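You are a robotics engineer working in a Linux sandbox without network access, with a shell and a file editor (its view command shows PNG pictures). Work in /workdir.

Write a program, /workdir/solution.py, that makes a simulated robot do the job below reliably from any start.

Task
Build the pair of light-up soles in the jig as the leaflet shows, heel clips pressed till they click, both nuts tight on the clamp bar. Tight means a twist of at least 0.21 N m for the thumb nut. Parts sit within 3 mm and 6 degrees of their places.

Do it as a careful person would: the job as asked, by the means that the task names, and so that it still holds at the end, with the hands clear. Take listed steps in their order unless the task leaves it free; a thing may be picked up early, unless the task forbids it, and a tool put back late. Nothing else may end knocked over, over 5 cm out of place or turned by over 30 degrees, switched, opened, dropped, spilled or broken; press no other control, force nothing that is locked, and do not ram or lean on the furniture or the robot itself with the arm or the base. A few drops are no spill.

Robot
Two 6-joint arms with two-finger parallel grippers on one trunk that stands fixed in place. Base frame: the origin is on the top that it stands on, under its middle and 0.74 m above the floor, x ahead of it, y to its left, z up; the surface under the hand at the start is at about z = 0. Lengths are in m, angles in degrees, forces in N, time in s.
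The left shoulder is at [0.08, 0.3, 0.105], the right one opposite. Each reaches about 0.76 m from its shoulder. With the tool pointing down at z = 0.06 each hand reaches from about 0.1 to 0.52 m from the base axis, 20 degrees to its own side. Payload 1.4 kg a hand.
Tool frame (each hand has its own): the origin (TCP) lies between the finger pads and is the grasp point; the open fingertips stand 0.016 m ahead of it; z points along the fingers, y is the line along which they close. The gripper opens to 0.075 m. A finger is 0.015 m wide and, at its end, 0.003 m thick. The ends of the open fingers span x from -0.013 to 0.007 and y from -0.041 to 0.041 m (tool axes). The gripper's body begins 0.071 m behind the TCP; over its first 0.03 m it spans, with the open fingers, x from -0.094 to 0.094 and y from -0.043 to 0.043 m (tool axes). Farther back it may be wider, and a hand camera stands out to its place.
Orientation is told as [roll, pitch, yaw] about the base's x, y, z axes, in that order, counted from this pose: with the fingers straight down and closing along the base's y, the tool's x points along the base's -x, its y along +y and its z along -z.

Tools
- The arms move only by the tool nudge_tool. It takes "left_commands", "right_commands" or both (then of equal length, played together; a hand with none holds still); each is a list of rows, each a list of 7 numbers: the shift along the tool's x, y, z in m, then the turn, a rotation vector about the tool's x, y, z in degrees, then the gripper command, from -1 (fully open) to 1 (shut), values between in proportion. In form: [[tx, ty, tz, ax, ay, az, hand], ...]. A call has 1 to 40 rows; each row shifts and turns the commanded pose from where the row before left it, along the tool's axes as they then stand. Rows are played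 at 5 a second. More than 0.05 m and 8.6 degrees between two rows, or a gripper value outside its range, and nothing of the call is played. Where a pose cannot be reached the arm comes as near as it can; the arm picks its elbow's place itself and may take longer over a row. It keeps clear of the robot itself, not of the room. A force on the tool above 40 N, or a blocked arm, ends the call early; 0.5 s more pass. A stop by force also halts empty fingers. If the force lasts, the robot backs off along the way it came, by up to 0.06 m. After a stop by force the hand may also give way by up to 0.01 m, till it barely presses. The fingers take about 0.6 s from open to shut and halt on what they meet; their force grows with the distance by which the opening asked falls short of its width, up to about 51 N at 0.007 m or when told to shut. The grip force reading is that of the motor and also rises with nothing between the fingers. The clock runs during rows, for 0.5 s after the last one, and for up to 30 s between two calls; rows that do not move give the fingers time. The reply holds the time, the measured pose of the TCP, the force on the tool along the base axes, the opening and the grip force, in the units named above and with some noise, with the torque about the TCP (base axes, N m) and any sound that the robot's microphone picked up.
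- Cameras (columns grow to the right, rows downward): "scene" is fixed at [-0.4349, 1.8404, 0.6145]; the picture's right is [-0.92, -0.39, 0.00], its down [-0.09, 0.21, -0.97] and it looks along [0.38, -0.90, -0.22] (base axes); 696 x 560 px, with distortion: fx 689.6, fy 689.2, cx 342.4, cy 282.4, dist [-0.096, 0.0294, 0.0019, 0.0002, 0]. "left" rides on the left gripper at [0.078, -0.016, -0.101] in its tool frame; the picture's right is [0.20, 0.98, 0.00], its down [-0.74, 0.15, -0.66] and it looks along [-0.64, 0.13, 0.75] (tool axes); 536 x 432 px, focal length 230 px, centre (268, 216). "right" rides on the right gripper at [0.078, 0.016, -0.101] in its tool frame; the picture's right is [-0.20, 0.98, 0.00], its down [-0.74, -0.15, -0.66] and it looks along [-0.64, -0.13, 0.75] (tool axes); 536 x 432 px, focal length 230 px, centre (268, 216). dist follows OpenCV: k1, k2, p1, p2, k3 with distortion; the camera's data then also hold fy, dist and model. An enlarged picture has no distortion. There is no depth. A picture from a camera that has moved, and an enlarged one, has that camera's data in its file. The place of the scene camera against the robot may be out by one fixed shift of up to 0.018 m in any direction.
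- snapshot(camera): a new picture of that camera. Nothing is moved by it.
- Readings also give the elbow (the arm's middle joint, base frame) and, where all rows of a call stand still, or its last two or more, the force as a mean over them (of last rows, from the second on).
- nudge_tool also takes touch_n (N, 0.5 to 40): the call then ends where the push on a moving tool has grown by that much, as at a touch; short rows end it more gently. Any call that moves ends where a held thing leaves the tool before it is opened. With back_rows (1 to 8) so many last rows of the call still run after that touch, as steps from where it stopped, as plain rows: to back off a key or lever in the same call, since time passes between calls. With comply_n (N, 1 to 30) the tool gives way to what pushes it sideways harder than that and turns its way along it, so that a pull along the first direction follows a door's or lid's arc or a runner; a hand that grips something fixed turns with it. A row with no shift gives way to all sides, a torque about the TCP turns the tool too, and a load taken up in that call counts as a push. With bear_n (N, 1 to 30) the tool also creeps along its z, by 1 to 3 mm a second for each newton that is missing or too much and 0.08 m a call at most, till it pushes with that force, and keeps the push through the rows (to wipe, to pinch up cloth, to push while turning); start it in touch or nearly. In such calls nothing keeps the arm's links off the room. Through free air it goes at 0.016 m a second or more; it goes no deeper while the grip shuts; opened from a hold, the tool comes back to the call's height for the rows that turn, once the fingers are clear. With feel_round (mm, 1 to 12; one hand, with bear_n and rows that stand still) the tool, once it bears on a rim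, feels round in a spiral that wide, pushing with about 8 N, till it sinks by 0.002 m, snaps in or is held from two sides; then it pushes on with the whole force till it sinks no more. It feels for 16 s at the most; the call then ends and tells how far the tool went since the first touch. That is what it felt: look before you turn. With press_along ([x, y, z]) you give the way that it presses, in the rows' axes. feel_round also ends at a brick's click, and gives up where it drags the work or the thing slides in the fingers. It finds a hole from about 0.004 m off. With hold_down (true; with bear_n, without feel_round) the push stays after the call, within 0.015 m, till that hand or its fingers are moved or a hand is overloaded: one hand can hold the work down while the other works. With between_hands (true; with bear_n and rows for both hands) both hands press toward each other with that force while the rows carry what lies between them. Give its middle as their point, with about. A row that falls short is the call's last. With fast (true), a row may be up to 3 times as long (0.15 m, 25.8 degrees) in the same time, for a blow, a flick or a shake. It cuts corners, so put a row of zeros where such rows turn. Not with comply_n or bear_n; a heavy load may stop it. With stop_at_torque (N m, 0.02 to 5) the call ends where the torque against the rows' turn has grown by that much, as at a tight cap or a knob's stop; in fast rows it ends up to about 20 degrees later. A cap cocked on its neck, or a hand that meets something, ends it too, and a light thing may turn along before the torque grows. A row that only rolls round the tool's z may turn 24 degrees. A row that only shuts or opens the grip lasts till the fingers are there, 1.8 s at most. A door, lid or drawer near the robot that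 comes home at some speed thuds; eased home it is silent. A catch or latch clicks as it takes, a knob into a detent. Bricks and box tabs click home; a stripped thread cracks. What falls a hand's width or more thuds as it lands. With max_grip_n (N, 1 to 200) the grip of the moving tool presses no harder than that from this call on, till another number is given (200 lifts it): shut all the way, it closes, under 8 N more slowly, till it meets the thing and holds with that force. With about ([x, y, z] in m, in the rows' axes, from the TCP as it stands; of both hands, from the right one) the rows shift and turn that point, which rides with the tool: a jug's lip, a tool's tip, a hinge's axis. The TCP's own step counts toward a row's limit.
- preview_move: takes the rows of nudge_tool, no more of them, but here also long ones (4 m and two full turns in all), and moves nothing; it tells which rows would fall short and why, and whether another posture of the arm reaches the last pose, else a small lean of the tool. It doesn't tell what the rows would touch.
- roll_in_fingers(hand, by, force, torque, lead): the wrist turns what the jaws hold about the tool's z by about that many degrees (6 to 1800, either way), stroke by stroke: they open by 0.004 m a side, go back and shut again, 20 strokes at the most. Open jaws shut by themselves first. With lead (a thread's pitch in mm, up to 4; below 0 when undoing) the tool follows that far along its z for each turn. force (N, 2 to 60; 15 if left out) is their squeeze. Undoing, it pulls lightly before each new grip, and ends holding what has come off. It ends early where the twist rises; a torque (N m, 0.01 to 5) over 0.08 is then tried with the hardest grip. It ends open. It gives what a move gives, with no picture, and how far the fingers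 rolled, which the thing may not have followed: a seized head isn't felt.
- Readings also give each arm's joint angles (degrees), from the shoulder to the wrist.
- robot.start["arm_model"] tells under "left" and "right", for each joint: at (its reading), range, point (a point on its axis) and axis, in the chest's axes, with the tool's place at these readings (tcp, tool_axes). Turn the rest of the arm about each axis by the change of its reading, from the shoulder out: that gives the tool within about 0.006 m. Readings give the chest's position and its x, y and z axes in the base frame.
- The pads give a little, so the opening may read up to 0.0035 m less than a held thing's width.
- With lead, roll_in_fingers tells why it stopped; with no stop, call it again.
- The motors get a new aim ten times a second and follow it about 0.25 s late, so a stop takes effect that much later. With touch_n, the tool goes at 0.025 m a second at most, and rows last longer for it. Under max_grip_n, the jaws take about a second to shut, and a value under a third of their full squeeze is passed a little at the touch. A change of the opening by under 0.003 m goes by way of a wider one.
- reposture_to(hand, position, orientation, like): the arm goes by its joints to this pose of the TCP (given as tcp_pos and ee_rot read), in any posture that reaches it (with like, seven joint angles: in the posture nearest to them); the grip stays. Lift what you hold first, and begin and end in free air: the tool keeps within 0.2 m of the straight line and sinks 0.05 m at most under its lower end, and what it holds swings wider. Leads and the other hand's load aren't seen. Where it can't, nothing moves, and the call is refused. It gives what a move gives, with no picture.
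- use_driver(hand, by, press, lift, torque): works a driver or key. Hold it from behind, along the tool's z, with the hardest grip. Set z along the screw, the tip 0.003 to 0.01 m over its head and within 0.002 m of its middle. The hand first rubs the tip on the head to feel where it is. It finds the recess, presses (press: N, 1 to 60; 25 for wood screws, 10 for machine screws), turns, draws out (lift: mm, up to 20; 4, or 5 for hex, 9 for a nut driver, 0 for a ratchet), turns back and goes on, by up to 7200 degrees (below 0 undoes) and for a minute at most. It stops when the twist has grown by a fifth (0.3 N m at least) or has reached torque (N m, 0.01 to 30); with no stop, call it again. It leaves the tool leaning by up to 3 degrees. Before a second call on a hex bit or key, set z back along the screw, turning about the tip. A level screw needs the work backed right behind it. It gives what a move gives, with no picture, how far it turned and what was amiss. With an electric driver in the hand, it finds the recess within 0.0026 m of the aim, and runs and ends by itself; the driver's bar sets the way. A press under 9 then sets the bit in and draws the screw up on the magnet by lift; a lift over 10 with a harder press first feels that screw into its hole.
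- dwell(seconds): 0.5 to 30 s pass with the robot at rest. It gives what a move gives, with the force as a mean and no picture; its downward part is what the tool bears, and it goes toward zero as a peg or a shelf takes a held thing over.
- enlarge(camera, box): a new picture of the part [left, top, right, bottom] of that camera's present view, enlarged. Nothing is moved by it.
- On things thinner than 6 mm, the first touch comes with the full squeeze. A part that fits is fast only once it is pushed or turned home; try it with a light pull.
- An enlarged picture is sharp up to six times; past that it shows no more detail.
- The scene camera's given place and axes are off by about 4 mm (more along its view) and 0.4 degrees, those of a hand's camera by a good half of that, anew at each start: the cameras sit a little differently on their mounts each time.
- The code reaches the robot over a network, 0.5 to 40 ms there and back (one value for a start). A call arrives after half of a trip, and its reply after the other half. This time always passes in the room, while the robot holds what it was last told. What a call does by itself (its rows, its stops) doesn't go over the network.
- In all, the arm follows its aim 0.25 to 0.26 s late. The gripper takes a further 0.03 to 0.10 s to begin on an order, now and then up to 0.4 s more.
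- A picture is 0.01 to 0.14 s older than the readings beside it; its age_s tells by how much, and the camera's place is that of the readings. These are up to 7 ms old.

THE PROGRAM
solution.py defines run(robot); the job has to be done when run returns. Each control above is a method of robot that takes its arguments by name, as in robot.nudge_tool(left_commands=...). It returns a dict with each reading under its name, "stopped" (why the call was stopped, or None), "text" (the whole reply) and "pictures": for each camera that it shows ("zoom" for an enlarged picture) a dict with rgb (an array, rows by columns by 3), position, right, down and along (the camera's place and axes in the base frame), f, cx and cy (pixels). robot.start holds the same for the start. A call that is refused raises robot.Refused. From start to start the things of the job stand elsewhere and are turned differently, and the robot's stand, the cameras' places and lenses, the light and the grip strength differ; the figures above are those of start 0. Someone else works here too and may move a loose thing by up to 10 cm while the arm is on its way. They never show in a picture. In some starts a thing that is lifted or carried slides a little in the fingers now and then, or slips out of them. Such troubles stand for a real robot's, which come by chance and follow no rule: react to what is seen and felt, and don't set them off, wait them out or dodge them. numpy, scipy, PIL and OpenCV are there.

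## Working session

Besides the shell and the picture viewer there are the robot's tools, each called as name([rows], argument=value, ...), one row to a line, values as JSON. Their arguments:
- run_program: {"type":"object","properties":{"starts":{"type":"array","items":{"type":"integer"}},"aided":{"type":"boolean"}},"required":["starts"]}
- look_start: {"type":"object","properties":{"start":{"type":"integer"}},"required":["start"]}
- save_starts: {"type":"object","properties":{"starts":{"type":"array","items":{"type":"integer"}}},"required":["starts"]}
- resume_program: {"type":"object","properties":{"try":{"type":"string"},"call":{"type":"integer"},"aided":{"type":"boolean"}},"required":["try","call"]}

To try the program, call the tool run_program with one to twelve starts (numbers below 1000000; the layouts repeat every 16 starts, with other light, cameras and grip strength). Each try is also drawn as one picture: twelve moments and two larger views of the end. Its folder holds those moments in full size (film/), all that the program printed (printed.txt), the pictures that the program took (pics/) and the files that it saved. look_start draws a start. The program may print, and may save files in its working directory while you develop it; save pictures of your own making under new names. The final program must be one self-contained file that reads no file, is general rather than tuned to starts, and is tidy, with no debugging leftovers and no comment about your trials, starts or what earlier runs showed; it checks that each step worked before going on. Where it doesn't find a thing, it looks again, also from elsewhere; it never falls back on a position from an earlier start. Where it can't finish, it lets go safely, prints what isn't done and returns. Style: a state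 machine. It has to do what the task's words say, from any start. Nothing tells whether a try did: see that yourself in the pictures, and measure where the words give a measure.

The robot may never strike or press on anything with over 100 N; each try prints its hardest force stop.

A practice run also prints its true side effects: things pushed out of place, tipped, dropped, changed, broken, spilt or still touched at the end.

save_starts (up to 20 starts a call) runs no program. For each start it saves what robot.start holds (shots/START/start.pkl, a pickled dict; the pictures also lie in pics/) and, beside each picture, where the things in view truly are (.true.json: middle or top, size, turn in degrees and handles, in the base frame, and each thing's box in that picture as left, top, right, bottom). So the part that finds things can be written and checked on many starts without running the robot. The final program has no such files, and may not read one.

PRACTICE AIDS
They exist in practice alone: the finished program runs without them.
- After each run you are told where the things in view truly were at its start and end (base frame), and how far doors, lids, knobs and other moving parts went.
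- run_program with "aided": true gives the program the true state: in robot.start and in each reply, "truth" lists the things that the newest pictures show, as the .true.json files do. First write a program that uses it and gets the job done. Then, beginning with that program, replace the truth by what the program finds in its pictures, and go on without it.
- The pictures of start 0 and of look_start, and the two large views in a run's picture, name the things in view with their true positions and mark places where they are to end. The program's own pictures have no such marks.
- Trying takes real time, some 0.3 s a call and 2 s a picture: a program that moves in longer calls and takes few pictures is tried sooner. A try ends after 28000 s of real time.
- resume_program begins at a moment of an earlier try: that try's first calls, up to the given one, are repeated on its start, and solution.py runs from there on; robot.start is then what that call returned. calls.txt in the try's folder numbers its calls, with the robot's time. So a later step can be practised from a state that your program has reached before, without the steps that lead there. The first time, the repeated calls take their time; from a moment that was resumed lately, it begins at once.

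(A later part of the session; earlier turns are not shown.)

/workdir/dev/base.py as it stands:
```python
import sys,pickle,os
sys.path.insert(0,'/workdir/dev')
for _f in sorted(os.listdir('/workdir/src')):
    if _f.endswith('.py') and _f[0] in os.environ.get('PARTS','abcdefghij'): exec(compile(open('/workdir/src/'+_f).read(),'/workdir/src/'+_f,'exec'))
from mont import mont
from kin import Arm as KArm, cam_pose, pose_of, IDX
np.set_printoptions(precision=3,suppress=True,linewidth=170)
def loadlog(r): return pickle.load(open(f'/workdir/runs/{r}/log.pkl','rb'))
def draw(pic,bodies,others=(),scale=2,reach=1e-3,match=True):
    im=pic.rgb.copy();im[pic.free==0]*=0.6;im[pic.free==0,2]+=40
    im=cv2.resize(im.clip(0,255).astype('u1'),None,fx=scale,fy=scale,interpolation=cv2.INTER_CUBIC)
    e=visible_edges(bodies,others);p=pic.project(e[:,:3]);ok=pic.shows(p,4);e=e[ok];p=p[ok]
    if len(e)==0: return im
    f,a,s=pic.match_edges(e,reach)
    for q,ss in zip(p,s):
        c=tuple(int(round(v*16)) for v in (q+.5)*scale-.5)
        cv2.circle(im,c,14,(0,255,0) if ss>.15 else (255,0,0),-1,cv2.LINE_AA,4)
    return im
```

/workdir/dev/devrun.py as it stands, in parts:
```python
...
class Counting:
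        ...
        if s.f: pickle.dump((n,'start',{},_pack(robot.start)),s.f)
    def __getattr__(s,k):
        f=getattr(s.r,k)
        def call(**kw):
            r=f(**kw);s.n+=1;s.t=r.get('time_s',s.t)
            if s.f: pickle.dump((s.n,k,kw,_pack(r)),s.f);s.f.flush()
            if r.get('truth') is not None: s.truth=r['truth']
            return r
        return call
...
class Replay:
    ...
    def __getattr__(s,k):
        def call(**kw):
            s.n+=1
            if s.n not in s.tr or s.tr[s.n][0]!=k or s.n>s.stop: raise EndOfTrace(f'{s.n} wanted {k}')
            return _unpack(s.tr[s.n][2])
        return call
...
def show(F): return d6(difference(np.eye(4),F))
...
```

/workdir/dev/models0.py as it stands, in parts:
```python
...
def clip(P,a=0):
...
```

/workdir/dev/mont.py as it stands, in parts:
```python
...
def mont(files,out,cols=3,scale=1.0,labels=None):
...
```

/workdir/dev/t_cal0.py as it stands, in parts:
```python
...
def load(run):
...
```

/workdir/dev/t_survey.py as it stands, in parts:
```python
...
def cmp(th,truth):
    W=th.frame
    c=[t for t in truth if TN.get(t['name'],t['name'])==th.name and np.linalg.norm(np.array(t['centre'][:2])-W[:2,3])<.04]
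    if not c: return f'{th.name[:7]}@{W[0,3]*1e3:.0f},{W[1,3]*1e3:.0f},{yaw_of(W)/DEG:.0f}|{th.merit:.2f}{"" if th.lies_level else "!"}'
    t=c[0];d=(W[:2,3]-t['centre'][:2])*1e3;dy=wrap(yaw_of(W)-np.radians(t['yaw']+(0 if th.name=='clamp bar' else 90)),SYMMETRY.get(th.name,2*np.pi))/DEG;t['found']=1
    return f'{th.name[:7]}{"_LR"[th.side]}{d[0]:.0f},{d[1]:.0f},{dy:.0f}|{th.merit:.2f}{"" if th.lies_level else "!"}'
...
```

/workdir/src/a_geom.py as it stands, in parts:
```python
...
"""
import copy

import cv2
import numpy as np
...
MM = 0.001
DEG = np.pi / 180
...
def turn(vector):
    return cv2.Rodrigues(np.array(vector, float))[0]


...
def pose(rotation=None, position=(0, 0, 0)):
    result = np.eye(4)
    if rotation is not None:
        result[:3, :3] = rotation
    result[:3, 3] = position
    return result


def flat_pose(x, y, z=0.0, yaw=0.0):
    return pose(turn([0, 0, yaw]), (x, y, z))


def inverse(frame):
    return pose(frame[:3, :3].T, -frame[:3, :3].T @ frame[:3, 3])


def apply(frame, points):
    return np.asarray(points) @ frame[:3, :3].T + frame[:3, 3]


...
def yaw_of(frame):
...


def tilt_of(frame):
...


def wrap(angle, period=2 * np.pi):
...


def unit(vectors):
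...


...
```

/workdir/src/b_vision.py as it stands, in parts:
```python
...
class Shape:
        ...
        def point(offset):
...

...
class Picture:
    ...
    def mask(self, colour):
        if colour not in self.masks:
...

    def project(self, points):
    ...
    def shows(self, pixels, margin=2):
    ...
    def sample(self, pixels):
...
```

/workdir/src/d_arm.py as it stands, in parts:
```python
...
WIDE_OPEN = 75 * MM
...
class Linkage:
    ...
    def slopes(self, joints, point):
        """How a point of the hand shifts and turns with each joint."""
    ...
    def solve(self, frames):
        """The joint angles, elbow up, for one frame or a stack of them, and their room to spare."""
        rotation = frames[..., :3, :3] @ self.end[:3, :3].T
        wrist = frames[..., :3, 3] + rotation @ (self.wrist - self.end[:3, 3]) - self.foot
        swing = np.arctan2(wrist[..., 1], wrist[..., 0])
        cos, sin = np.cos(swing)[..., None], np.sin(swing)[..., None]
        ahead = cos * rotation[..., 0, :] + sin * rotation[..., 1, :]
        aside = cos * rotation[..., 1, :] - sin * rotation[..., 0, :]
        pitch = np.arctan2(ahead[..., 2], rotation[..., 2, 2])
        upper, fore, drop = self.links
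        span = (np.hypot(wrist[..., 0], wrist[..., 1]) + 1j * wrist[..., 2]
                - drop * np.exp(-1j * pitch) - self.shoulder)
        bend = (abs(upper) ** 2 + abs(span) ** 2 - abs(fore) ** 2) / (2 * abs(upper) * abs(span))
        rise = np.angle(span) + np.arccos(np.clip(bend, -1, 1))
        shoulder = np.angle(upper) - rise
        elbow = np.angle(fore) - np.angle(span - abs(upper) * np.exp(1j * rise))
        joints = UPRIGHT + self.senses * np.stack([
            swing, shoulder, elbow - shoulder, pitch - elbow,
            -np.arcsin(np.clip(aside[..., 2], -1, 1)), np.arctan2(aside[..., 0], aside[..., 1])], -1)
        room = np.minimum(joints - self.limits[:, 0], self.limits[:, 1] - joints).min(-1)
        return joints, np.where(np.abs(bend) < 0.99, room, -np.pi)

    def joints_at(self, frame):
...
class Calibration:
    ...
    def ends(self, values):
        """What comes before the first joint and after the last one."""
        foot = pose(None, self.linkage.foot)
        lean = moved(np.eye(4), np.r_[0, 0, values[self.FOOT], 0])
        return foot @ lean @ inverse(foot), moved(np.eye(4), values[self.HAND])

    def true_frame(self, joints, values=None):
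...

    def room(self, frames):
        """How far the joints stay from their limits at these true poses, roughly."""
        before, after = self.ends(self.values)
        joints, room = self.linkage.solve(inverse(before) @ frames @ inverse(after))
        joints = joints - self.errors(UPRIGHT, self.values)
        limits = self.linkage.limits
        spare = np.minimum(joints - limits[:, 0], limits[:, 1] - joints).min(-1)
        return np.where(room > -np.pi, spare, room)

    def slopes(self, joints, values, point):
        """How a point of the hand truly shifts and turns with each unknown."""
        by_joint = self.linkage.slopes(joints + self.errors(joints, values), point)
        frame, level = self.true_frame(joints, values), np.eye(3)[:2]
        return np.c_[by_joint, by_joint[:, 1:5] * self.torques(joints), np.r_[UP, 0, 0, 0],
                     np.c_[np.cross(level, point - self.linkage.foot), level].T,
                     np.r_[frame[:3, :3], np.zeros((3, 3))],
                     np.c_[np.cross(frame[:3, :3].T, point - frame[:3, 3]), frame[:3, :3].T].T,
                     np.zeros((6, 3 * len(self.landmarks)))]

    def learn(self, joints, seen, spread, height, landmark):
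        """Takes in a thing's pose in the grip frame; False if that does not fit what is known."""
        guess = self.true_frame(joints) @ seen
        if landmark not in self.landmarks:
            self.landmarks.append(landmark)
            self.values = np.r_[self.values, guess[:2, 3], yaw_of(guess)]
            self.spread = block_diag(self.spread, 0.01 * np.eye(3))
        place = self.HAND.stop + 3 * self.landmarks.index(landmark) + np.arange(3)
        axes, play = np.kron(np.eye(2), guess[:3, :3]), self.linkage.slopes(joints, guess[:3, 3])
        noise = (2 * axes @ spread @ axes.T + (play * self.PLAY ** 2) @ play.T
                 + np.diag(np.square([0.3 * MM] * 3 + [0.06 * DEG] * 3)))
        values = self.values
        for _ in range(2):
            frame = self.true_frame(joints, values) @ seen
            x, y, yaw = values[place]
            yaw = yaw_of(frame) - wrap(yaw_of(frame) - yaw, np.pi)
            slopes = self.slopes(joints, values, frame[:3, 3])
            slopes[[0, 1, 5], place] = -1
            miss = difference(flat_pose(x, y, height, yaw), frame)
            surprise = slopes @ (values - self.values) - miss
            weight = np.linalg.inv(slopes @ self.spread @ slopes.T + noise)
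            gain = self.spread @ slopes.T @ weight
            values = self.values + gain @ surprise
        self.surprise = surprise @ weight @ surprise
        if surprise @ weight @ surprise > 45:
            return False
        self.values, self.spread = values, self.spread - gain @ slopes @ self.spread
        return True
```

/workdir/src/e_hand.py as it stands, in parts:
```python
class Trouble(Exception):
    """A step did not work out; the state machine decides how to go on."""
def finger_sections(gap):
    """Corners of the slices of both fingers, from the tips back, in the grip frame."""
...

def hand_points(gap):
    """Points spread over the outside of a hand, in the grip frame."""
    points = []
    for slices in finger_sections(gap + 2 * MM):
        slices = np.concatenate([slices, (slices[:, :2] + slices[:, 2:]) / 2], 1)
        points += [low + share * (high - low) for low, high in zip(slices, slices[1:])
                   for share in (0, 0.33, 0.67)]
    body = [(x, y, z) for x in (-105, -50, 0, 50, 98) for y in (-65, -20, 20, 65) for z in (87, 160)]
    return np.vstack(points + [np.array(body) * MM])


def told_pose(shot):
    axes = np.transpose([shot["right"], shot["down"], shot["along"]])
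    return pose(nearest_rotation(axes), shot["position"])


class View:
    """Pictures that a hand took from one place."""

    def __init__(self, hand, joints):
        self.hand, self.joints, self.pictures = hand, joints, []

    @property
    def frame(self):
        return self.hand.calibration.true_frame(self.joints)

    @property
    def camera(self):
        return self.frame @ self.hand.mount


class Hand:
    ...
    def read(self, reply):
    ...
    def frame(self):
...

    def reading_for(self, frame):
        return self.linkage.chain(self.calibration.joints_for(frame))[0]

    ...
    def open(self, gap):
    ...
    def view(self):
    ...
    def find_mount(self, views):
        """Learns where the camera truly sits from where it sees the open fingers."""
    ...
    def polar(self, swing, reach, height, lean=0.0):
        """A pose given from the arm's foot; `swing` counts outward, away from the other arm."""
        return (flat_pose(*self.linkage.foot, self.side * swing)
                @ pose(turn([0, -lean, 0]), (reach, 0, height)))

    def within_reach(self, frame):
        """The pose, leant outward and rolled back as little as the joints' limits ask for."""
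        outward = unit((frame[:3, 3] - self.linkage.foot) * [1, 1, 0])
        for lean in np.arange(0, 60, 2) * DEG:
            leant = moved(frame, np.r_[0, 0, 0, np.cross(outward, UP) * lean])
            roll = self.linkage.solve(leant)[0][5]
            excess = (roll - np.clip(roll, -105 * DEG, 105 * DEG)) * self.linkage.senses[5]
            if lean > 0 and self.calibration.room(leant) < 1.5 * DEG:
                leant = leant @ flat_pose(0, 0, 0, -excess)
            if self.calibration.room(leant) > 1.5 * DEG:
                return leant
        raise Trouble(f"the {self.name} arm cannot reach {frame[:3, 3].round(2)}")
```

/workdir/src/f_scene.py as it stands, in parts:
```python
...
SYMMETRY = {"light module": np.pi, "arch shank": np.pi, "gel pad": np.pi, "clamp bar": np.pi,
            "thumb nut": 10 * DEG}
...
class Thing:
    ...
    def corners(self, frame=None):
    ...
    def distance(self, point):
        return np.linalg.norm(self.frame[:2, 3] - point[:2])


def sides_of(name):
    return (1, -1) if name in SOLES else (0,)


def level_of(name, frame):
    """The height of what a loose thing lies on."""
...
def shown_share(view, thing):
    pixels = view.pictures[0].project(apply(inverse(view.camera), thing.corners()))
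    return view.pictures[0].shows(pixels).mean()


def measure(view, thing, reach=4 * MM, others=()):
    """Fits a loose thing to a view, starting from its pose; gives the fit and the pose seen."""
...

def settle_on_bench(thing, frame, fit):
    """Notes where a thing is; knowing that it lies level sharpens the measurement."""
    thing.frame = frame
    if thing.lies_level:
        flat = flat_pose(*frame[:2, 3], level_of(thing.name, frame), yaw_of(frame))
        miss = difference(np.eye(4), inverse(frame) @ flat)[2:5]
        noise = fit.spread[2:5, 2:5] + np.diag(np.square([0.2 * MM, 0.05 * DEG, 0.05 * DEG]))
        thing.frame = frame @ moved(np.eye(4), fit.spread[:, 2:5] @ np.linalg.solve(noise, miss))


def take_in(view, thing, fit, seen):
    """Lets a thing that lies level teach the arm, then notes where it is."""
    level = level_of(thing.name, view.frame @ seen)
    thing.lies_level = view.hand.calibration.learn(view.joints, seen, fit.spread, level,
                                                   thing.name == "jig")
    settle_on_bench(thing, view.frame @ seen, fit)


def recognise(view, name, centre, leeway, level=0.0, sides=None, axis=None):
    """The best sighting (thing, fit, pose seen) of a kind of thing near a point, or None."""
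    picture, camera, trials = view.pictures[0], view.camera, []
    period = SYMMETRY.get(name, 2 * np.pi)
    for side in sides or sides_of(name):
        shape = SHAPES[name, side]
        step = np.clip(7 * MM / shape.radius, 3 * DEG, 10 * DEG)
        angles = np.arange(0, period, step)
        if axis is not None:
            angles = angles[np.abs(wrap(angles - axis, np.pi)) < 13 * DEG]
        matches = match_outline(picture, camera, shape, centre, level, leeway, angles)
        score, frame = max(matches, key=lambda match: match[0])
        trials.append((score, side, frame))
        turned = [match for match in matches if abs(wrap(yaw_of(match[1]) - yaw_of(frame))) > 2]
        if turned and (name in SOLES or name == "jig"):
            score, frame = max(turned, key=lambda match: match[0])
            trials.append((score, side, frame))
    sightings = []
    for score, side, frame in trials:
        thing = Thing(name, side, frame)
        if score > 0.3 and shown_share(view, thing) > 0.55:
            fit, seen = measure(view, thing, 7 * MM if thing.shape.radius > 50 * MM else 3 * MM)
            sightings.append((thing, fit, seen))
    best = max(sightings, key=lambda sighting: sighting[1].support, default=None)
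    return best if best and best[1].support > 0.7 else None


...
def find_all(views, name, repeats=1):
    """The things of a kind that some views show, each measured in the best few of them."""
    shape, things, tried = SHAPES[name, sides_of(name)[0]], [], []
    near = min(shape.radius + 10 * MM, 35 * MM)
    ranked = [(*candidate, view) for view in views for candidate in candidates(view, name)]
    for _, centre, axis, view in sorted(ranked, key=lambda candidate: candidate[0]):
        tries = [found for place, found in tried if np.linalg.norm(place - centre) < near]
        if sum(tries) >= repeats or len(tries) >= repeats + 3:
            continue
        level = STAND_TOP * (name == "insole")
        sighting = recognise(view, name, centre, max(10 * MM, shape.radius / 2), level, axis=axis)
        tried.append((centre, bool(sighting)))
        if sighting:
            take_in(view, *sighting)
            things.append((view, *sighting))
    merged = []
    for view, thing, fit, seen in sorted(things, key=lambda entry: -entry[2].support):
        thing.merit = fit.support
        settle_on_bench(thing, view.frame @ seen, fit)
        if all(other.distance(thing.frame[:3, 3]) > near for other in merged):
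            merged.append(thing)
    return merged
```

```bash
cd /workdir; python3 - <<'EOF'
p='src/d_arm.py';s=open(p).read()
a=s.index('    def room(');b=s.index('    def slopes(self, joints, values')
s=s[:a]+'''    def room(self, frames):
        """How far the joints, true and as read, stay from their limits at these true poses."""
        before, after = self.ends(self.values)
        joints, reached = self.linkage.solve(inverse(before) @ frames @ inverse(after))
        errors, doubt = self.values[self.OFFSETS], 2 * np.sqrt(np.diag(self.spread)[self.OFFSETS])
        low = self.linkage.limits[:, 0] + np.maximum(errors + doubt, 0)
        high = self.linkage.limits[:, 1] + np.minimum(errors - doubt, 0)
        return np.where(reached, np.minimum(joints - low, high - joints).min(-1), -np.pi)

'''+s[b:]
s=s.replace('''        room = np.minimum(joints - self.limits[:, 0], self.limits[:, 1] - joints).min(-1)
        return joints, np.where(np.abs(bend) < 0.99, room, -np.pi)
''','''        return joints, np.abs(bend) < 0.99
''').replace("for one frame or a stack of them, and their room to spare.","for a frame or a stack of them, and whether they exist.")
s=s.replace("return foot @ lean @ inverse(foot), moved","return self.anchor @ foot @ lean @ inverse(foot), moved")
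a=s.index('    def learn(')
s=s[:a]+'''    def slot(self, landmark):
        return self.HAND.stop + 3 * self.landmarks.index(landmark) + np.arange(3)

    def place(self, landmark, height):
        x, y, yaw = self.values[self.slot(landmark)]
        return flat_pose(x, y, height, yaw)

    def forget(self, landmark):
        if landmark in self.landmarks:
            keep = np.delete(np.arange(len(self.values)), self.slot(landmark))
            self.values, self.spread = self.values[keep], self.spread[np.ix_(keep, keep)]
            self.landmarks.remove(landmark)

'''+s[a:]
s=s.replace("        place = self.HAND.stop + 3 * self.landmarks.index(landmark) + np.arange(3)\n","        slot = self.slot(landmark)\n").replace("values[place]","values[slot]").replace("[0, 1, 5], place]","[0, 1, 5], slot]")
s=s.replace("        self.surprise = surprise @ weight @ surprise\n        if surprise @ weight @ surprise > 45:","        if surprise @ weight @ surprise > 35:")
open(p,'w').write(s)

p='src/f_scene.py';s=open(p).read()
a=s.index('def settle_on_bench(');b=s.index('def recognise(')
s=s[:a]+'''def take_in(view, thing, fit, seen):
    """Lets a thing that lies level teach the arm, and notes where it is."""
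    calibration, level = view.hand.calibration, level_of(thing.name, view.frame @ seen)
    thing.lies_level = calibration.learn(view.joints, seen, fit.spread, level, thing)
    thing.frame = calibration.place(thing, level) if thing.lies_level else view.frame @ seen
    thing.merit = fit.support


'''+s[b:]
s=s.replace('''    pixels = view.pictures[0].project(apply(inverse(view.camera), thing.corners()))
    return view.pictures[0].shows(pixels).mean()
''','''    points = apply(inverse(view.camera) @ thing.frame, thing.shape.edges[:, :3] * MM)
    return view.pictures[0].shows(view.pictures[0].project(points)).mean()
''')
s=s.replace('''            sightings.append((thing, fit, seen))
''','''            if 0.45 < fit.support < 0.93:
                thing.frame = flat_pose(*(view.frame @ seen)[:2, 3], level, yaw_of(view.frame @ seen))
                fit, seen = max((fit, seen), measure(view, thing), key=lambda pair: pair[0].support)
            sightings.append((thing, fit, seen))
''')
s=s.replace("shown_share(view, thing) > 0.55","shown_share(view, thing) > 0.5").replace("if score > 0.3 and","if score > 0.25 and")
a=s.index('        if sighting:\n            take_in(view, *sighting)')
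s=s[:a]+'''        if sighting:
            thing, fit, seen = sighting
            thing.frame = view.frame @ seen
            known = next((other for other in things if other.distance(thing.frame[:3, 3]) < near), None)
            if known is None:
                take_in(view, thing, fit, seen)
                things.append(thing)
            elif known.matches(thing):
                view.hand.calibration.learn(view.joints, seen, fit.spread, level, known)
                known.merit = max(known.merit, fit.support)
            elif fit.support > known.merit:
                take_in(view, thing, fit, seen)
                things[things.index(known)] = thing
    return things
'''
s=s.replace('''        return np.linalg.norm(self.frame[:2, 3] - point[:2])
''','''        return np.linalg.norm(self.frame[:2, 3] - point[:2])

    def matches(self, other):
        turned = wrap(yaw_of(self.frame) - yaw_of(other.frame), SYMMETRY.get(self.name, 2 * np.pi))
        return (self.name, self.side) == (other.name, other.side) and abs(turned) < 20 * DEG
''')
open(p,'w').write(s)
EOF
cd dev; cat > t_map.py <<'EOF'
from t_cal0 import *
import t_survey
ims=[]
for run in sys.argv[1:]:
    hands,views,truth=load(run) if run>'013' else t_survey.load(run);t0=time.time()
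    for n,h in hands.items():
        h.find_mount(views[n]);T=[]
        for name in ('outsole','midsole','clamp bar','jig','insole'):
            T+=find_all(views[n],name,4)
        for t in T: t.frame=h.calibration.place(t,t.frame[2,3])
        print(n,' '.join(t_survey.cmp(t,truth) for t in T))
        h.T=T
    print(time.time()-t0)
    a,b=hands['left'],hands['right']
    d=[u.frame[:2,3]-t.frame[:2,3] for t in a.T for u in b.T if t.matches(u) and t.distance(u.frame[:3,3])<.05]
    a.calibration.anchor=flat_pose(*np.mean(d,0))
    pickle.dump((hands,views,truth),open(f'/workdir/tmp/views_{run}.pkl','wb'))
EOF
cat > t_map2.py <<'EOF'
from t_cal0 import *
from t_survey import Fake
ims=[]
for run in sys.argv[1:]:
    hands,views,truth=pickle.load(open(f'/workdir/tmp/views_{run}.pkl','rb'));t0=time.time()
    C=.006;xs=np.arange(.85,-.05,-C);ys=np.arange(.95,-.95,-C);zs=np.arange(0,.1,.012)
    X,Y=np.meshgrid(xs,ys,indexing='ij');H=np.full(X.shape,.12);col=np.zeros(X.shape+(3,));cnt=np.zeros(X.shape);wh=np.zeros(X.shape)
    for n in HANDS:
        for v in views[n]:
            p=v.pictures[0];tc=inverse(v.camera);m=cv2.erode((p.mask('bench')&(p.free>0)).astype('u1'),np.ones((3,3)))
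            for z in zs:
                P=apply(tc,np.stack([X,Y,np.full(X.shape,z)],-1));px=p.project(P).clip(-99,9000).astype('f4')
                s=cv2.remap(m,px,None,cv2.INTER_NEAREST)*(P[...,2]>.03)*(np.linalg.norm(P,axis=2)<.55)
                H=np.where(s>0,np.minimum(H,z),H)
                if z==0:
                    ok=p.shows(px)&(P[...,2]>.03);w=ok/np.linalg.norm(P,axis=2)**6;col+=p.sample(px)*w[...,None];cnt+=w
    print(time.time()-t0)
    ims+=[(col/(cnt[...,None]+1e-9)).astype('u1'),cv2.applyColorMap((H/.12*255).astype('u1'),cv2.COLORMAP_JET)[...,::-1].copy()]
mont(ims,'/workdir/tmp/a.png',2,2.6)
EOF
(python3 t_map.py 013_start0 013_start6 008_start11 > /tmp/o1 2>&1 & python3 t_map.py 013_start9 008_start14 >/tmp/o2 2>&1; wait); cat /tmp/o1 /tmp/o2; python3 t_map2.py 013_start0 013_start6 013_start9 008_start11
```

```text
left outsoleR-10,3,0|1.00 outsoleL-9,2,0|0.78 midsoleL-10,3,1|1.00 clamp b_-9,2,0|1.00 jig@320,-148,0|0.98 insoleL-11,3,0|1.00
right outsoleL14,-0,0|1.00 outsoleR11,1,0|0.99 midsoleR15,0,1|1.00 midsoleL11,-1,1|0.89 clamp b_14,2,0|1.00 jig@344,-149,0|0.99 insoleR16,1,1|0.98 insoleL10,-1,0|0.98
50.39206337928772
left outsoleL11,-2,-1|1.00 outsoleR15,-3,0|1.00 midsoleR10,-1,-1|0.97 midsoleL15,-4,-1|1.00 clamp b_10,11,-1|1.00! jig@293,246,-1|0.97 insoleL17,-6,-1|0.76 insoleR11,-1,-0|0.77
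right outsoleL0,2,-0|0.98 midsoleR1,1,0|0.97 clamp b_-0,3,-0|0.99 jig@282,252,0|0.93 insoleR1,2,1|0.97
47.551589012145996
left outsoleR-12,-3,0|1.00 outsoleL-11,-3,0|1.00 midsoleR-10,-3,0|0.99 midsoleL-12,-3,-0|1.00 clamp b_-11,-3,0|1.00 jig@319,297,0|0.98 insoleL-12,-4,0|0.99 insoleR-10,-1,1|1.00
right outsoleL-6,-0,-0|0.98 midsoleR-7,1,-0|1.00 clamp b_-7,1,-0|0.98 jig@323,300,-0|0.89 insoleR-8,1,-0|0.99
37.93178963661194
left outsoleR-16,-0,-0|1.00 outsoleL-18,-0,-1|0.83 midsoleL-15,-0,-1|1.00 clamp b_-17,-3,-0|0.99 jig@264,-152,-0|0.98 insoleL-16,-1,-0|1.00
right outsoleR0,-3,-0|0.98 outsoleL-2,-3,-1|1.00 midsoleR-4,-2,-0|1.00 midsoleL2,-3,-1|0.98 clamp b_-1,-4,-1|1.00 jig@279,-153,-1|0.99 insoleR-4,-1,-0|0.99 insoleL2,-4,-1|0.94
47.563496828079224
left outsoleR-4,2,1|1.00 outsoleL1,5,1|0.86 midsoleL-6,6,1|1.00 clamp b_-2,5,1|1.00 jig@278,-147,1|0.98 insoleL-7,1,1|0.99
right outsoleL-6,-5,0|0.99 outsoleR-7,-7,0|0.98 midsoleR-6,-3,0|0.99 clamp b_-7,-4,-0|1.00 jig@274,-155,0|0.99 insoleR-5,-4,1|0.97
37.634660959243774Traceback (most recent call last):
  File "/workdir/dev/t_map2.py", line 5, in <module>
    hands,views,truth=pickle.load(open(f'/workdir/tmp/views_{run}.pkl','rb'));t0=time.time()
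                      ~~~~~~~~~~~^^^^^^^^^^^^^^^^^^^^^^^^^^^^^^^^^^^^^^^^^^^^
TypeError: Replay.__getattr__.<locals>.call() takes 0 positional arguments but 1 was given
```

View /workdir/tmp/a.png

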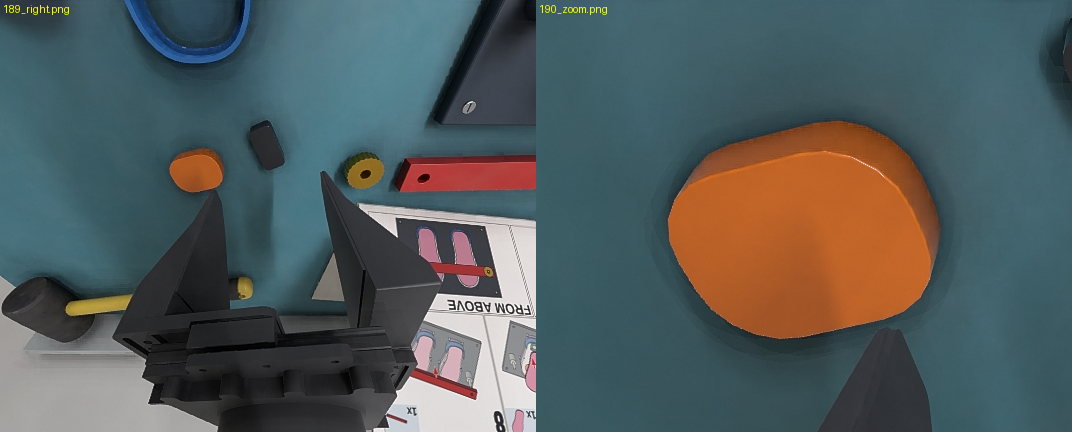

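```bash
cd /workdir/dev; python3 - <<'EOF'
p='devrun.py';s=open(p).read()
s=s.replace("    def __getattr__(s,k):\n        def call(**kw):\n            s.n+=1","    def __getattr__(s,k):\n        if k.startswith('__'): raise AttributeError(k)\n        def call(**kw):\n            s.n+=1")
open(p,'w').write(s)
EOF
python3 t_map2.py 013_start0 013_start6 013_start9 008_start11
```

```text
4.207555770874023
3.797800302505493
4.829228401184082
2.9637179374694824
```

View /workdir/tmp/a.png

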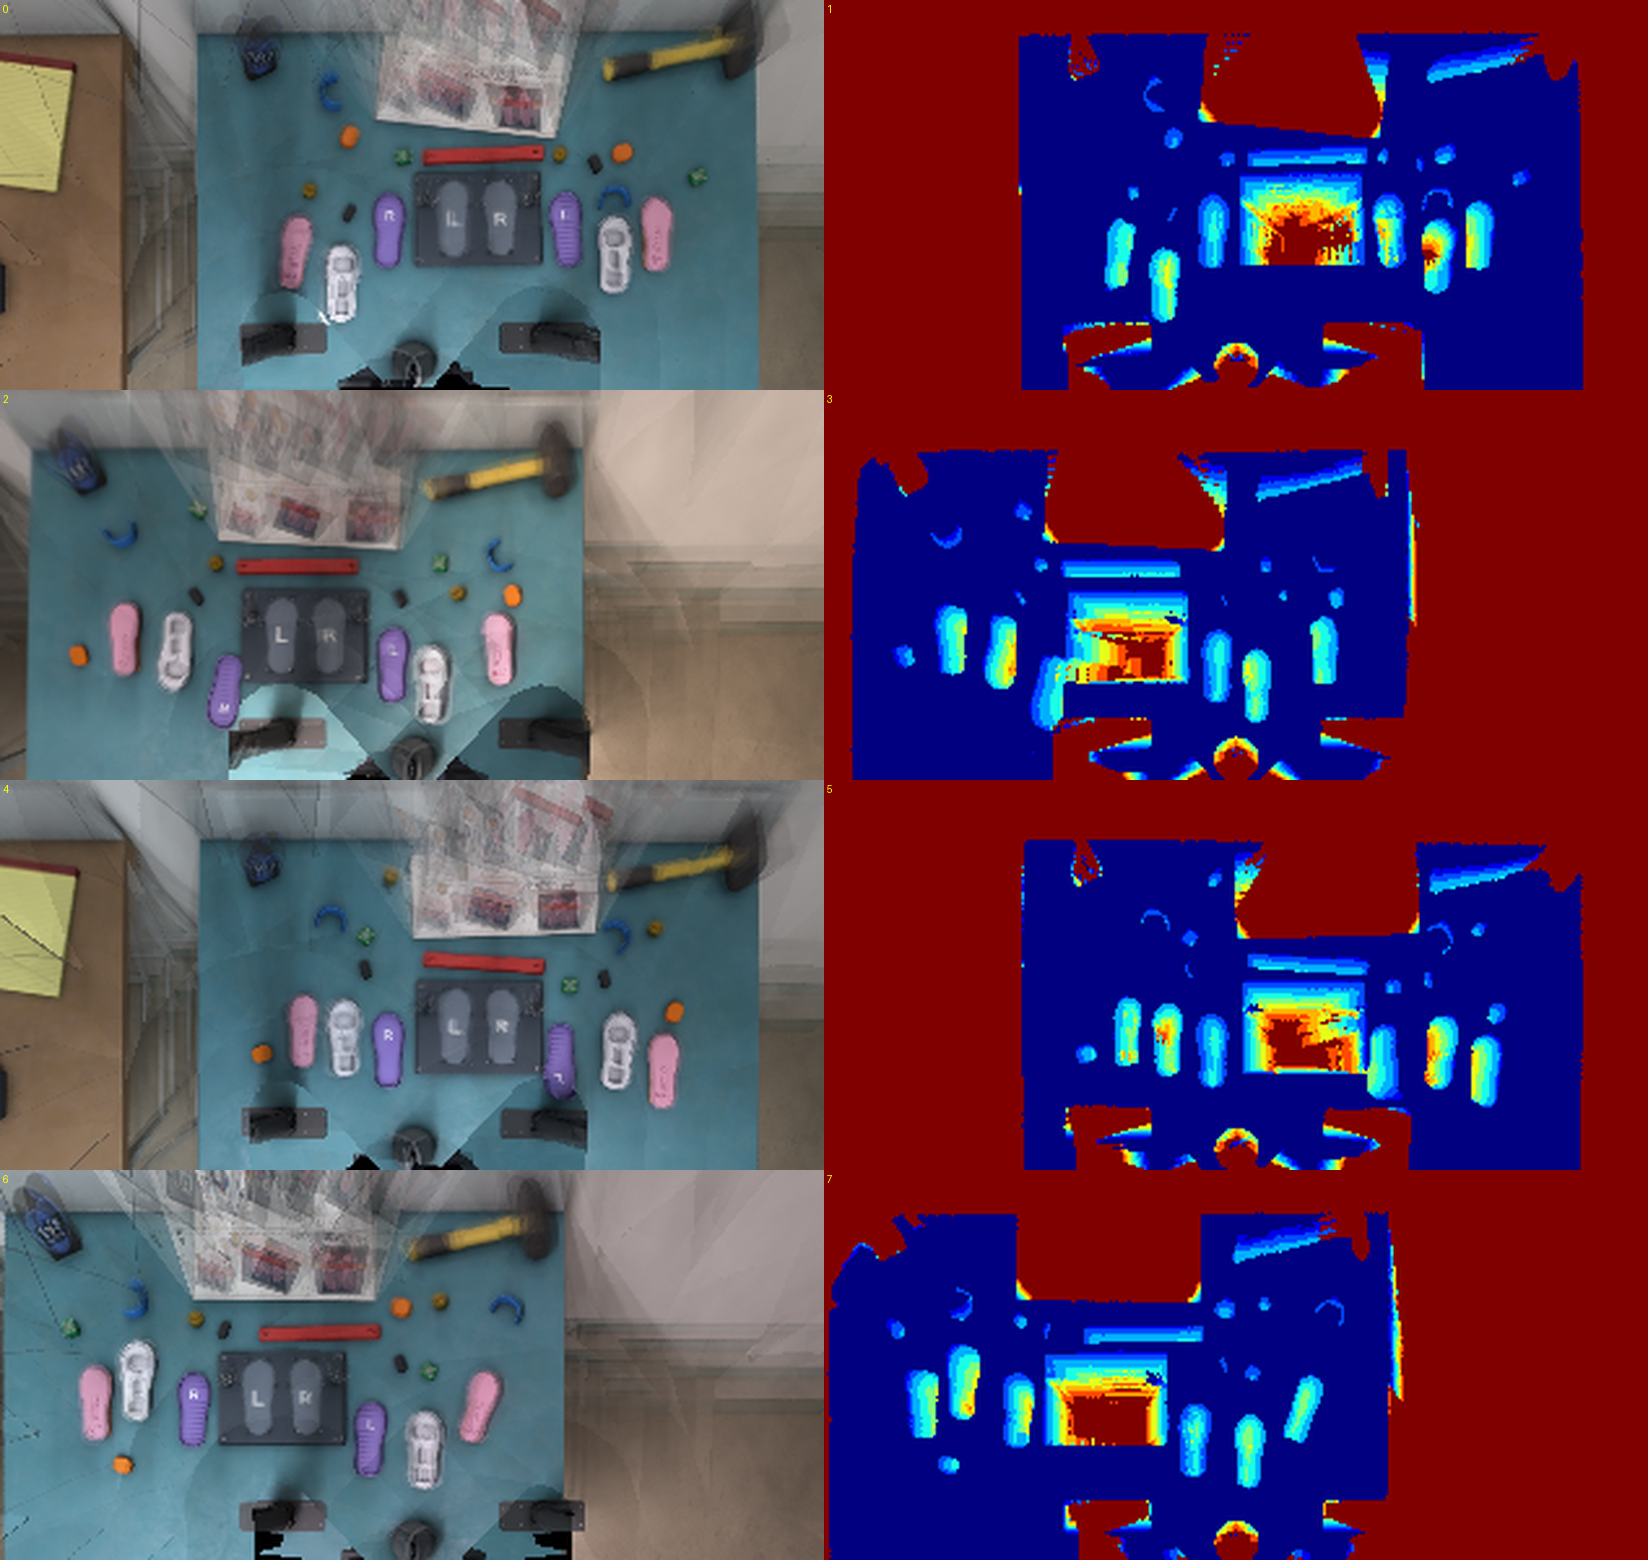

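```bash
cd /workdir; cat > src/g_bench.py <<'EOF'


def join_worlds(hand, own, common):
    """Shifts and turns one arm's world so that its things fall on those the other arm saw."""
    pairs = [(thing, other) for thing in own for other in common
             if thing.matches(other) and thing.distance(other.frame[:3, 3]) < 50 * MM
             and thing.lies_level and other.lies_level]
    if len(pairs) < 2:
        return
    source, goal = (np.array([complex(*pair[k].frame[:2, 3]) for pair in pairs]) for k in (0, 1))
    weights = np.ones(len(pairs))
    for _ in range(5):
        start, end = np.average(source, weights=weights), np.average(goal, weights=weights)
        spin = unit_phase(np.sum(weights * (goal - end) * np.conj(source - start)) + 0.003)
        weights = 1 / (1 + (np.abs(end + spin * (source - start) - goal) / (3 * MM)) ** 2)
    shift = end - spin * start
    hand.calibration.anchor = flat_pose(shift.real, shift.imag, 0, np.angle(spin))
    for thing in own:
        thing.frame = hand.calibration.anchor @ thing.frame


def unit_phase(number):
    return number / abs(number)


class Bench:
    """The things of the job and a height map of what else stands on the bench."""
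    CELL, CORNER, CELLS = 3 * MM, np.array([-0.05, -1.05]), (310, 700)
    CLUTTER, LEAFLET_SLOPE, LEAFLET_TOP = 50 * MM, 1.5, 0.26

    def __init__(self, things, views):
        self.things = things
        self.jig = next(thing for thing in things if thing.name == "jig")
        grid = self.CORNER + np.stack(np.indices(self.CELLS), -1) * self.CELL
        hidden = np.ones(self.CELLS, np.uint8)
        for view in views:
            picture = view.pictures[0]
            points = apply(inverse(view.camera), np.dstack([grid, np.zeros(self.CELLS)]))
            pixels = picture.project(points).clip(-99, 9000).astype(np.float32)
            bare = cv2.erode(picture.mask("bench") & picture.free, np.ones((3, 3)))
            close = (points[..., 2] > 0.03) & (np.linalg.norm(points, axis=2) < 0.55)
            hidden[close & (cv2.remap(bare, pixels, None, cv2.INTER_NEAREST) > 0)] = 0
        for thing in things:
            self.paint(hidden, thing.corners(), 0, margin=12 * MM)
        hidden = cv2.morphologyEx(hidden, cv2.MORPH_OPEN, np.ones((3, 3)))
        self.fixed = hidden.astype(np.float32) * self.CLUTTER
        behind = grid - self.jig.frame[:2, 3]
        sheet = cv2.morphologyEx(hidden, cv2.MORPH_OPEN, np.ones((21, 21)))
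        sheet = cv2.dilate(sheet, np.ones((13, 13))) & hidden
        sheet &= (behind[..., 0] > 0.1) & (np.abs(behind[..., 1]) < 0.35)
        depth = np.cumsum(np.maximum.accumulate(sheet), 0) * self.CELL
        slope = np.minimum(depth * self.LEAFLET_SLOPE + 4 * MM, self.LEAFLET_TOP)
        self.fixed = np.where(depth > 0, slope, self.fixed).astype(np.float32)
        for thing in things:
            if level_of(thing.name, thing.frame) > 0:
                self.paint(self.fixed, thing.corners(), STAND_TOP - 3 * MM, margin=6 * MM)

    def paint(self, chart, points, value, margin=0.0):
        cells = (points[:, 1::-1] - self.CORNER[::-1]) / self.CELL
        hull = cv2.convexHull(cells.round().astype(np.int32))
        cv2.fillConvexPoly(chart, hull, float(value))
        cv2.polylines(chart, [hull], True, float(value), max(1, int(2 * margin / self.CELL)))

    def heights(self, without=None):
        """How high things stand over each cell."""
        chart, slabs = self.fixed.copy(), []
        for thing in self.things:
            if thing is not without:
                slabs += [apply(thing.frame, np.c_[loop, np.full(len(loop), top)] * MM)
                          for loop, _, top in thing.shape.layers]
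        for slab in sorted(slabs, key=lambda slab: slab[:, 2].max()):
            self.paint(chart, slab, slab[:, 2].max())
        return np.maximum(chart, self.fixed)

    def look_up(self, chart, points):
        cells = ((points[..., :2] - self.CORNER) / self.CELL).round().astype(int)
        cells = cells.clip(0, np.array(self.CELLS) - 1)
        return chart[cells[..., 0], cells[..., 1]]

    def headroom(self, chart, points):
        """How far the lowest of some points stays above what stands under it."""
        return (points[..., 2] - self.look_up(chart, points)).min(-1)

    def elbow_room(self, chart):
        """For each cell the distance to the nearest one that is not bare bench."""
        return cv2.distanceTransform((chart <= 0).astype(np.uint8), cv2.DIST_L2, 3) * self.CELL
EOF
cat > src/h_plan.py <<'EOF'


# -------------------------------------------------------------------------------------- grasps

class Grasp:
    """A way to hold a part: the grip frame in the part's frame.

    A `fine` grasp is good for fitting the part; the others serve only to bring it nearer.
    """

    def __init__(self, place, yaw, lean, width, fine, cost):
        x, y, height = place
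        height = max(height, 2.5 + 5.5 * abs(np.sin(lean)))
        self.frame = flat_pose(x * MM, y * MM, height * MM, yaw) @ pose(turn([0, -lean, 0]))
        self.width, self.fine = width * MM, fine
        self.cost = cost + (lean / (12 * DEG)) ** 2 + 2 * (lean != 0)


def breadth(outline, yaw, offset=0.0):
    """Where fingers that close across `yaw`, `offset` off the middle, meet an outline."""
    ends = np.vstack([outline, outline[:1]]) @ turn([0, 0, yaw])[:2, :2]
    dense = np.vstack([np.linspace(a, b, int(np.linalg.norm(b - a)) + 2) for a, b in zip(ends, ends[1:])])
    across = dense[np.abs(dense[:, 0] - offset) < 5.5, 1]
    return turn([0, 0, yaw])[:2, :2] @ [offset, (across.max() + across.min()) / 2], np.ptp(across)


def grasps_of(name, side):
    outline, grasps = SHAPES[name, side].outline, []

    def add(point, height, yaw, width, fine, cost, steepest):
        for lean in np.r_[0, -10, 8:steepest + 1:4] * DEG:
            grasps.append(Grasp((*point, height), yaw, lean, width, fine and lean == 0, cost))

    if name in SOLES:
        height = {"outsole": 3.0, "midsole": 10.0, "insole": -0.5}[name]
        point, width = breadth(outline, 0, -18)
        for yaw in (0, np.pi):
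            add(point, height, yaw, width, True, 0, 28)
    elif name == "clamp bar":
        for yaw in (0, np.pi):
            add((0, 0), 3.0, yaw, breadth(outline, 0)[1], True, 0, 20)
    elif name == "heel clip":
        point, width = breadth(outline, 0, 12)
        for yaw in (0, np.pi):
            add(point, 7.0, yaw, width, True, 0, 48)
        wall = outline[:len(outline) // 2]
        for at, along in list(zip(wall, unit(np.gradient(wall, axis=0))))[6:-5:3]:
            middle = at + 1.4 * np.array([-along[1], along[0]])
            for way in (1, -1):
                add(middle, 11.0, np.arctan2(*way * along[::-1]), 2.8, False, 3, 48)
    else:
        for yaw in np.arange(0, 360, 10) * DEG:
            askew = 0 if name == "thumb nut" else abs(wrap(yaw, np.pi / 2)) / DEG
            width = breadth(outline, yaw)[1]
            add((0, 0), 5.5, yaw, width, askew < 1, (askew > 1) * 2 + askew / 6 + width / 10, 48)
    return grasps


GRASPS = {key: grasps_of(*key) for key in SHAPES if key[0] not in ("jig", "fingers")}


class Move:
    """One hand takes a part with a grasp and puts it at `goal`: its seat or a spot on the bench."""

    def __init__(self, hand, thing, grasp, gap, cost):
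        self.hand, self.thing, self.grasp, self.gap, self.cost = hand, thing, grasp, gap, cost
        self.goal, self.final = None, False


class Planner:
    """Chooses the hand, the grasp and, where one move is not enough, a spot to set a part down."""
    BACK_OFF = pose(None, (0, 0, 18 * MM))

    def __init__(self, bench, hands, main):
        self.bench, self.hands, self.main = bench, hands, main

    def room(self, hand, frames):
        room = hand.calibration.room
        return np.minimum(room(frames), room(frames @ self.BACK_OFF))

    def free_gap(self, chart, frame, width):
        """How wide the fingers may open at a pose without the hand touching anything; or None."""
        for spare in (18 * MM, 12 * MM, 8 * MM):
            gap = min(width + spare, WIDE_OPEN)
            points = hand_points(gap)
            points = np.vstack([points, points + [0, 0, 25 * MM], points + [0, 0, 50 * MM]])
            if self.bench.headroom(chart, apply(frame, points)) > 0:
                return gap
        return None

    def picks(self, hand, thing, chart, grasps):
        """The moves that can begin with one of these grasps, the easiest first."""
        frames = thing.frame @ np.array([grasp.frame for grasp in grasps])
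        moves = []
        for grasp, frame, room in zip(grasps, frames, self.room(hand, frames)):
            if room > 1 * DEG:
                gap = self.free_gap(chart, frame, grasp.width)
                if gap:
                    tight = max(0, 16 - (gap - grasp.width) / MM) / 2 + max(0, 4 - room / DEG)
                    moves.append(Move(hand, thing, grasp, gap, grasp.cost + tight))
        return sorted(moves, key=lambda move: move.cost)

    def fitting_grasps(self, thing, seat):
        """The fine grasps with which the main hand can put a part on its seat, and in what pose."""
        period, options = SYMMETRY.get(thing.name, 2 * np.pi), []
        goals = np.array([seat @ flat_pose(0, 0, 0, yaw) for yaw in np.arange(0, 6.28, period)])
        for grasp in GRASPS[thing.name, thing.side]:
            if grasp.fine:
                frames = goals @ grasp.frame
                roll = np.abs(self.main.linkage.solve(frames)[0][:, 5])
                strain = np.where(self.room(self.main, frames) > 0, roll, np.inf)
                if strain.min() < 112 * DEG:
                    options.append((grasp, goals[strain.argmin()]))
        return options

    def spots(self, thing, chart):
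        """Poses on bare bench where a part has room, with what speaks against each."""
        space = self.bench.elbow_room(chart)
        centres = np.stack(np.meshgrid(np.arange(0.14, 0.56, 0.016), np.arange(-0.7, 0.71, 0.016)), -1)
        centres = centres[self.bench.look_up(space, centres) > 22 * MM]
        outline = cv2.convexHull((thing.shape.outline * MM).astype(np.float32))[:, 0]
        outline = outline[::1 + len(outline) // 24]
        frames, costs = [], []
        for yaw in np.arange(0, 2 * np.pi, 15 * DEG):
            frame = flat_pose(0, 0, 0, yaw)
            spare = self.bench.look_up(space, centres[:, None] + outline @ frame[:2, :2].T).min(1)
            fits = spare > 8 * MM
            frames.append(np.tile(frame, (fits.sum(), 1, 1)))
            frames[-1][:, :2, 3] = centres[fits]
            costs.append(np.maximum(0, 30 - spare[fits] / MM) / 5)
        return np.concatenate(frames), np.concatenate(costs)

    def plan(self, thing, seat):
        chart = self.bench.heights(without=thing)
        options = self.fitting_grasps(thing, seat)
        if not options:
            raise Trouble(f"no hand reaches the place of the {thing.name}")
        direct = self.picks(self.main, thing, chart, [grasp for grasp, _ in options])
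        if direct:
            direct[0].goal, direct[0].final = dict(options)[direct[0].grasp], True
            return direct[0]
        spots, costs = self.spots(thing, chart)
        onward = [grasp for grasp, _ in options][::1 + len(options) // 5]
        rooms = np.array([self.room(self.main, spots @ grasp.frame) for grasp in onward])
        handy = (rooms > 5 * DEG).any(0)
        middle = np.array([self.bench.jig.frame[0, 3], 0.25 * self.main.foot[1]])
        costs = costs + 100 * ~handy + np.linalg.norm(spots[:, :2, 3] - middle, axis=1) * (6 + 60 * ~handy)
        choices = []
        for hand in self.hands:
            moves = self.picks(hand, thing, chart, GRASPS[thing.name, thing.side])
            for move in moves[:6] + moves[6:40:4]:
                reached = np.flatnonzero(self.room(hand, spots @ move.grasp.frame) > 4 * DEG)
                for i in reached[np.argsort(costs[reached])][:600:3]:
                    if self.free_gap(chart, spots[i] @ move.grasp.frame, move.grasp.width) and (
                            not handy[i] or any(
                                room > 5 * DEG and self.free_gap(chart, spots[i] @ grasp.frame, grasp.width)
                                for grasp, room in zip(onward, rooms[:, i]))):
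                        move.goal, move.cost = spots[i], move.cost + costs[i]
                        choices.append(move)
                        break
        if not choices:
            raise Trouble(f"no hand can take the {thing.name} from where it lies")
        return min(choices, key=lambda move: move.cost)
EOF
python3 - <<'EOF'
p='/workdir/src/e_hand.py';s=open(p).read()
a=s.index('def hand_points(');b=s.index('def told_pose(')
s=s[:a]+'''@functools.lru_cache(maxsize=200)
def hand_points(gap):
    """Points spread over the outside of a hand and its camera, in the grip frame."""
    points = []
    for slices in finger_sections(gap + 3 * MM):
        slices = np.concatenate([slices, (slices[:, :2] + slices[:, 2:]) / 2], 1)
        points += [low + share * (high - low) for low, high in zip(slices, slices[1:])
                   for share in (0, 0.33, 0.67)]
    body = [(x, y, z) for x in (-10, 25, 60, 98) for y in (-65, -20, 20, 65) for z in (87, 160)]
    camera = [(x, y, z) for x, z in ((-97, 103), (-111, 121)) for y in (-42, -20, 0, 20, 42)]
    return np.vstack(points + [np.array(body + camera) * MM])


'''+s[b:]
s=s.replace('''    def reading_for(self''','''    @property
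    def foot(self):
        return apply(self.calibration.anchor, self.linkage.foot)

    def reading_for(self''')
s=s.replace("flat_pose(*self.linkage.foot, self.side * swing)","flat_pose(*self.foot, self.side * swing)").replace("frame[:3, 3] - self.linkage.foot","frame[:3, 3] - self.foot")
open(p,'w').write(s)
p='/workdir/src/a_geom.py';s=open(p).read()
s=s.replace("import copy\n","import copy\nimport functools\n")
open(p,'w').write(s)
p='/workdir/src/d_arm.py';s=open(p).read()
s=s.replace('''        by_joint = self.linkage.slopes(joints + self.errors(joints, values), point)
        frame, level = self.true_frame(joints, values), np.eye(3)[:2]
''','''        point = apply(inverse(self.anchor), point)
        by_joint = self.linkage.slopes(joints + self.errors(joints, values), point)
        frame, level = inverse(self.anchor) @ self.true_frame(joints, values), np.eye(3)[:2]
''')
open(p,'w').write(s)
EOF
cd dev; cat > t_plan.py <<'EOF'
from t_cal0 import *
from t_survey import Fake
import json
def seats(name,side,J):
    return J@{'outsole':flat_pose(0,side*SLOT*MM,.012),'midsole':flat_pose(0,side*SLOT*MM,.015),'insole':flat_pose(0,side*SLOT*MM,.035),'heel clip':flat_pose(-.067,side*SLOT*MM,.030),
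      'light module':flat_pose(-.055,side*SLOT*MM,.023),'arch shank':flat_pose(-.013,side*SLOT*MM,.023),'gel pad':flat_pose(.04,side*SLOT*MM,.023),'clamp bar':flat_pose(.035,0,.04,np.pi/2),'thumb nut':flat_pose(.035,side*.122,.066)}[name]
ORDER=['outsole','midsole','light module','gel pad','arch shank','heel clip','insole','clamp bar','thumb nut']
def simulate(bench,hands,main):
    P=Planner(bench,hands,main);out=[]
    for name in ORDER:
        for k,th in enumerate([t for t in bench.things if t.name==name]):
            seat=seats(name,th.side or (1,-1)[k%2],bench.jig.frame);s=name[:3]+':'
            for hop in range(4):
                try: m=P.plan(th,seat)
                except Trouble as e: s+=f' FAIL({e} {th.frame[:2,3]})';break
                lean=tilt_of(m.grasp.frame)/DEG
                s+=m.hand.name[0]+(f'{lean:.0f}' if lean>1 else '')+('' if m.final else f'>({m.goal[0,3]:.2f},{m.goal[1,3]:.2f},{yaw_of(m.goal)/DEG:.0f})')+(f'g{(m.gap-m.grasp.width)*1e3:.0f}' if m.gap-m.grasp.width<.014 else '')
                th.frame=m.goal
                if m.final: break
            out.append(s)
    return ' '.join(out)
if __name__=='__main__':
  ims=[]
  for run in sys.argv[1:]:
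    hands,views,truth=pickle.load(open(f'/workdir/tmp/views_{run}.pkl','rb'));t0=time.time()
    for n,h in hands.items():
        h.calibration.anchor=np.eye(4)
        for name in ('heel clip','gel pad','light module','arch shank','thumb nut'): h.T+=find_all(views[n],name)
    jy=[t for h in hands.values() for t in h.T if t.name=='jig'][0].frame[1,3]
    main,helper=(hands['left'],hands['right']) if jy>0 else (hands['right'],hands['left'])
    join_worlds(helper,helper.T,main.T);print(show(helper.calibration.anchor))
    T=main.T+[t for t in helper.T if not any(u.name==t.name and u.distance(t.frame[:3,3])<.03 for u in main.T)]
    B=Bench(T,views['left']+views['right']);print(len(T),time.time()-t0)
    ims.append(cv2.applyColorMap((B.heights()[::-1,::-1]/.15*255).clip(0,255).astype('u1'),cv2.COLORMAP_JET)[...,::-1].copy())
    print(run,simulate(B,[main,helper],main),time.time()-t0)
  mont(ims,f'/workdir/tmp/{"ab"[len(ims)%2]}.png',2,1)
EOF
(python3 t_plan.py 013_start0 013_start6 008_start11 > /tmp/o1 2>&1 & python3 t_plan.py 013_start9 008_start14 >/tmp/o2 2>&1; wait); cat /tmp/o1 /tmp/o2
```

```text
[22.36 -3.01  0.    0.    0.    0.24]
18 8.495224952697754
013_start0 out:r out:r mid:r mid:l>(0.27,0.05,15)r lig:r10>(0.35,0.05,-135)r lig:l8>(0.35,0.05,120)r gel:r8>(0.35,0.05,45)r gel:l>(0.35,0.05,-30)r arc:r arc:l>(0.32,0.04,180)r hee:r>(0.33,0.05,135)rg9 hee:l10>(0.33,0.05,120)rg9 ins:r ins:l>(0.33,0.07,15)r cla:r thu:r thu:l>(0.35,0.05,-30)r 23.285640001296997
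[10.53 -2.57  0.    0.    0.   -0.62]
18 8.394759893417358
013_start6 out:l out:l mid:l mid:l>(0.24,0.02,0)l lig:l36>(0.28,0.05,75)g12l lig:r>(0.30,0.05,-15)l gel:l12>(0.30,0.05,90)l gel:r>(0.30,0.05,-105)l arc:l arc:l hee:l32>(0.30,0.04,-75)lg9 hee:r>(0.30,0.04,-30)lg9 ins:l ins:r>(0.30,0.04,0)l cla:l thu:l thu:r>(0.30,0.05,-15)l 17.134023189544678
[-3.75 -3.55  0.    0.    0.    0.14]
19 6.878247022628784
008_start11 out:l out:l mid:l mid:l lig:l lig:l40>(0.32,0.07,15)l gel:l gel:l20>(0.32,0.07,75)l arc:l arc:l hee:l28>(0.32,0.07,-90)lg9 hee:r>(0.32,0.07,-150)lg9 ins:l>(0.32,0.07,-150)l ins:r>(0.32,0.07,-15)l cla:l thu:l thu:r10>(0.32,0.07,30)l thu: FAIL(no hand can take the thumb nut from where it lies [ 0.707 -0.248]) 15.19085144996643
[16.93 -0.85  0.    0.    0.   -0.28]
18 8.650614023208618
013_start9 out:r out:r>(0.19,0.05,180)g8r mid:r mid:r>(0.28,0.07,165)r lig:r lig:l>(0.28,0.05,-45)r gel:r gel:l>(0.28,0.05,-75)r arc:r arc:l>(0.28,0.04,-165)r hee:r>(0.28,0.05,120)rg9 hee:l>(0.28,0.05,150)rg9 ins:r ins:l>(0.28,0.07,0)r cla:r thu:r thu:l40>(0.28,0.05,30)r 18.521378993988037
[-3.94 -6.83  0.    0.    0.   -0.48]
18 5.905808210372925
008_start14 out:r out:l>(0.27,0.07,0)r mid:r mid:l8>(0.27,0.07,165)r lig:r12>(0.25,0.04,0)r lig:l>(0.25,0.04,180)r gel:r gel:l>(0.27,0.05,90)r arc:r arc:l>(0.27,0.04,165)r hee:r>(0.27,0.05,150)rg9 hee:l>(0.27,0.05,75)rg9 ins:r ins:l>(0.27,0.07,-15)r cla:r thu:r thu:r 14.94145655632019
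```

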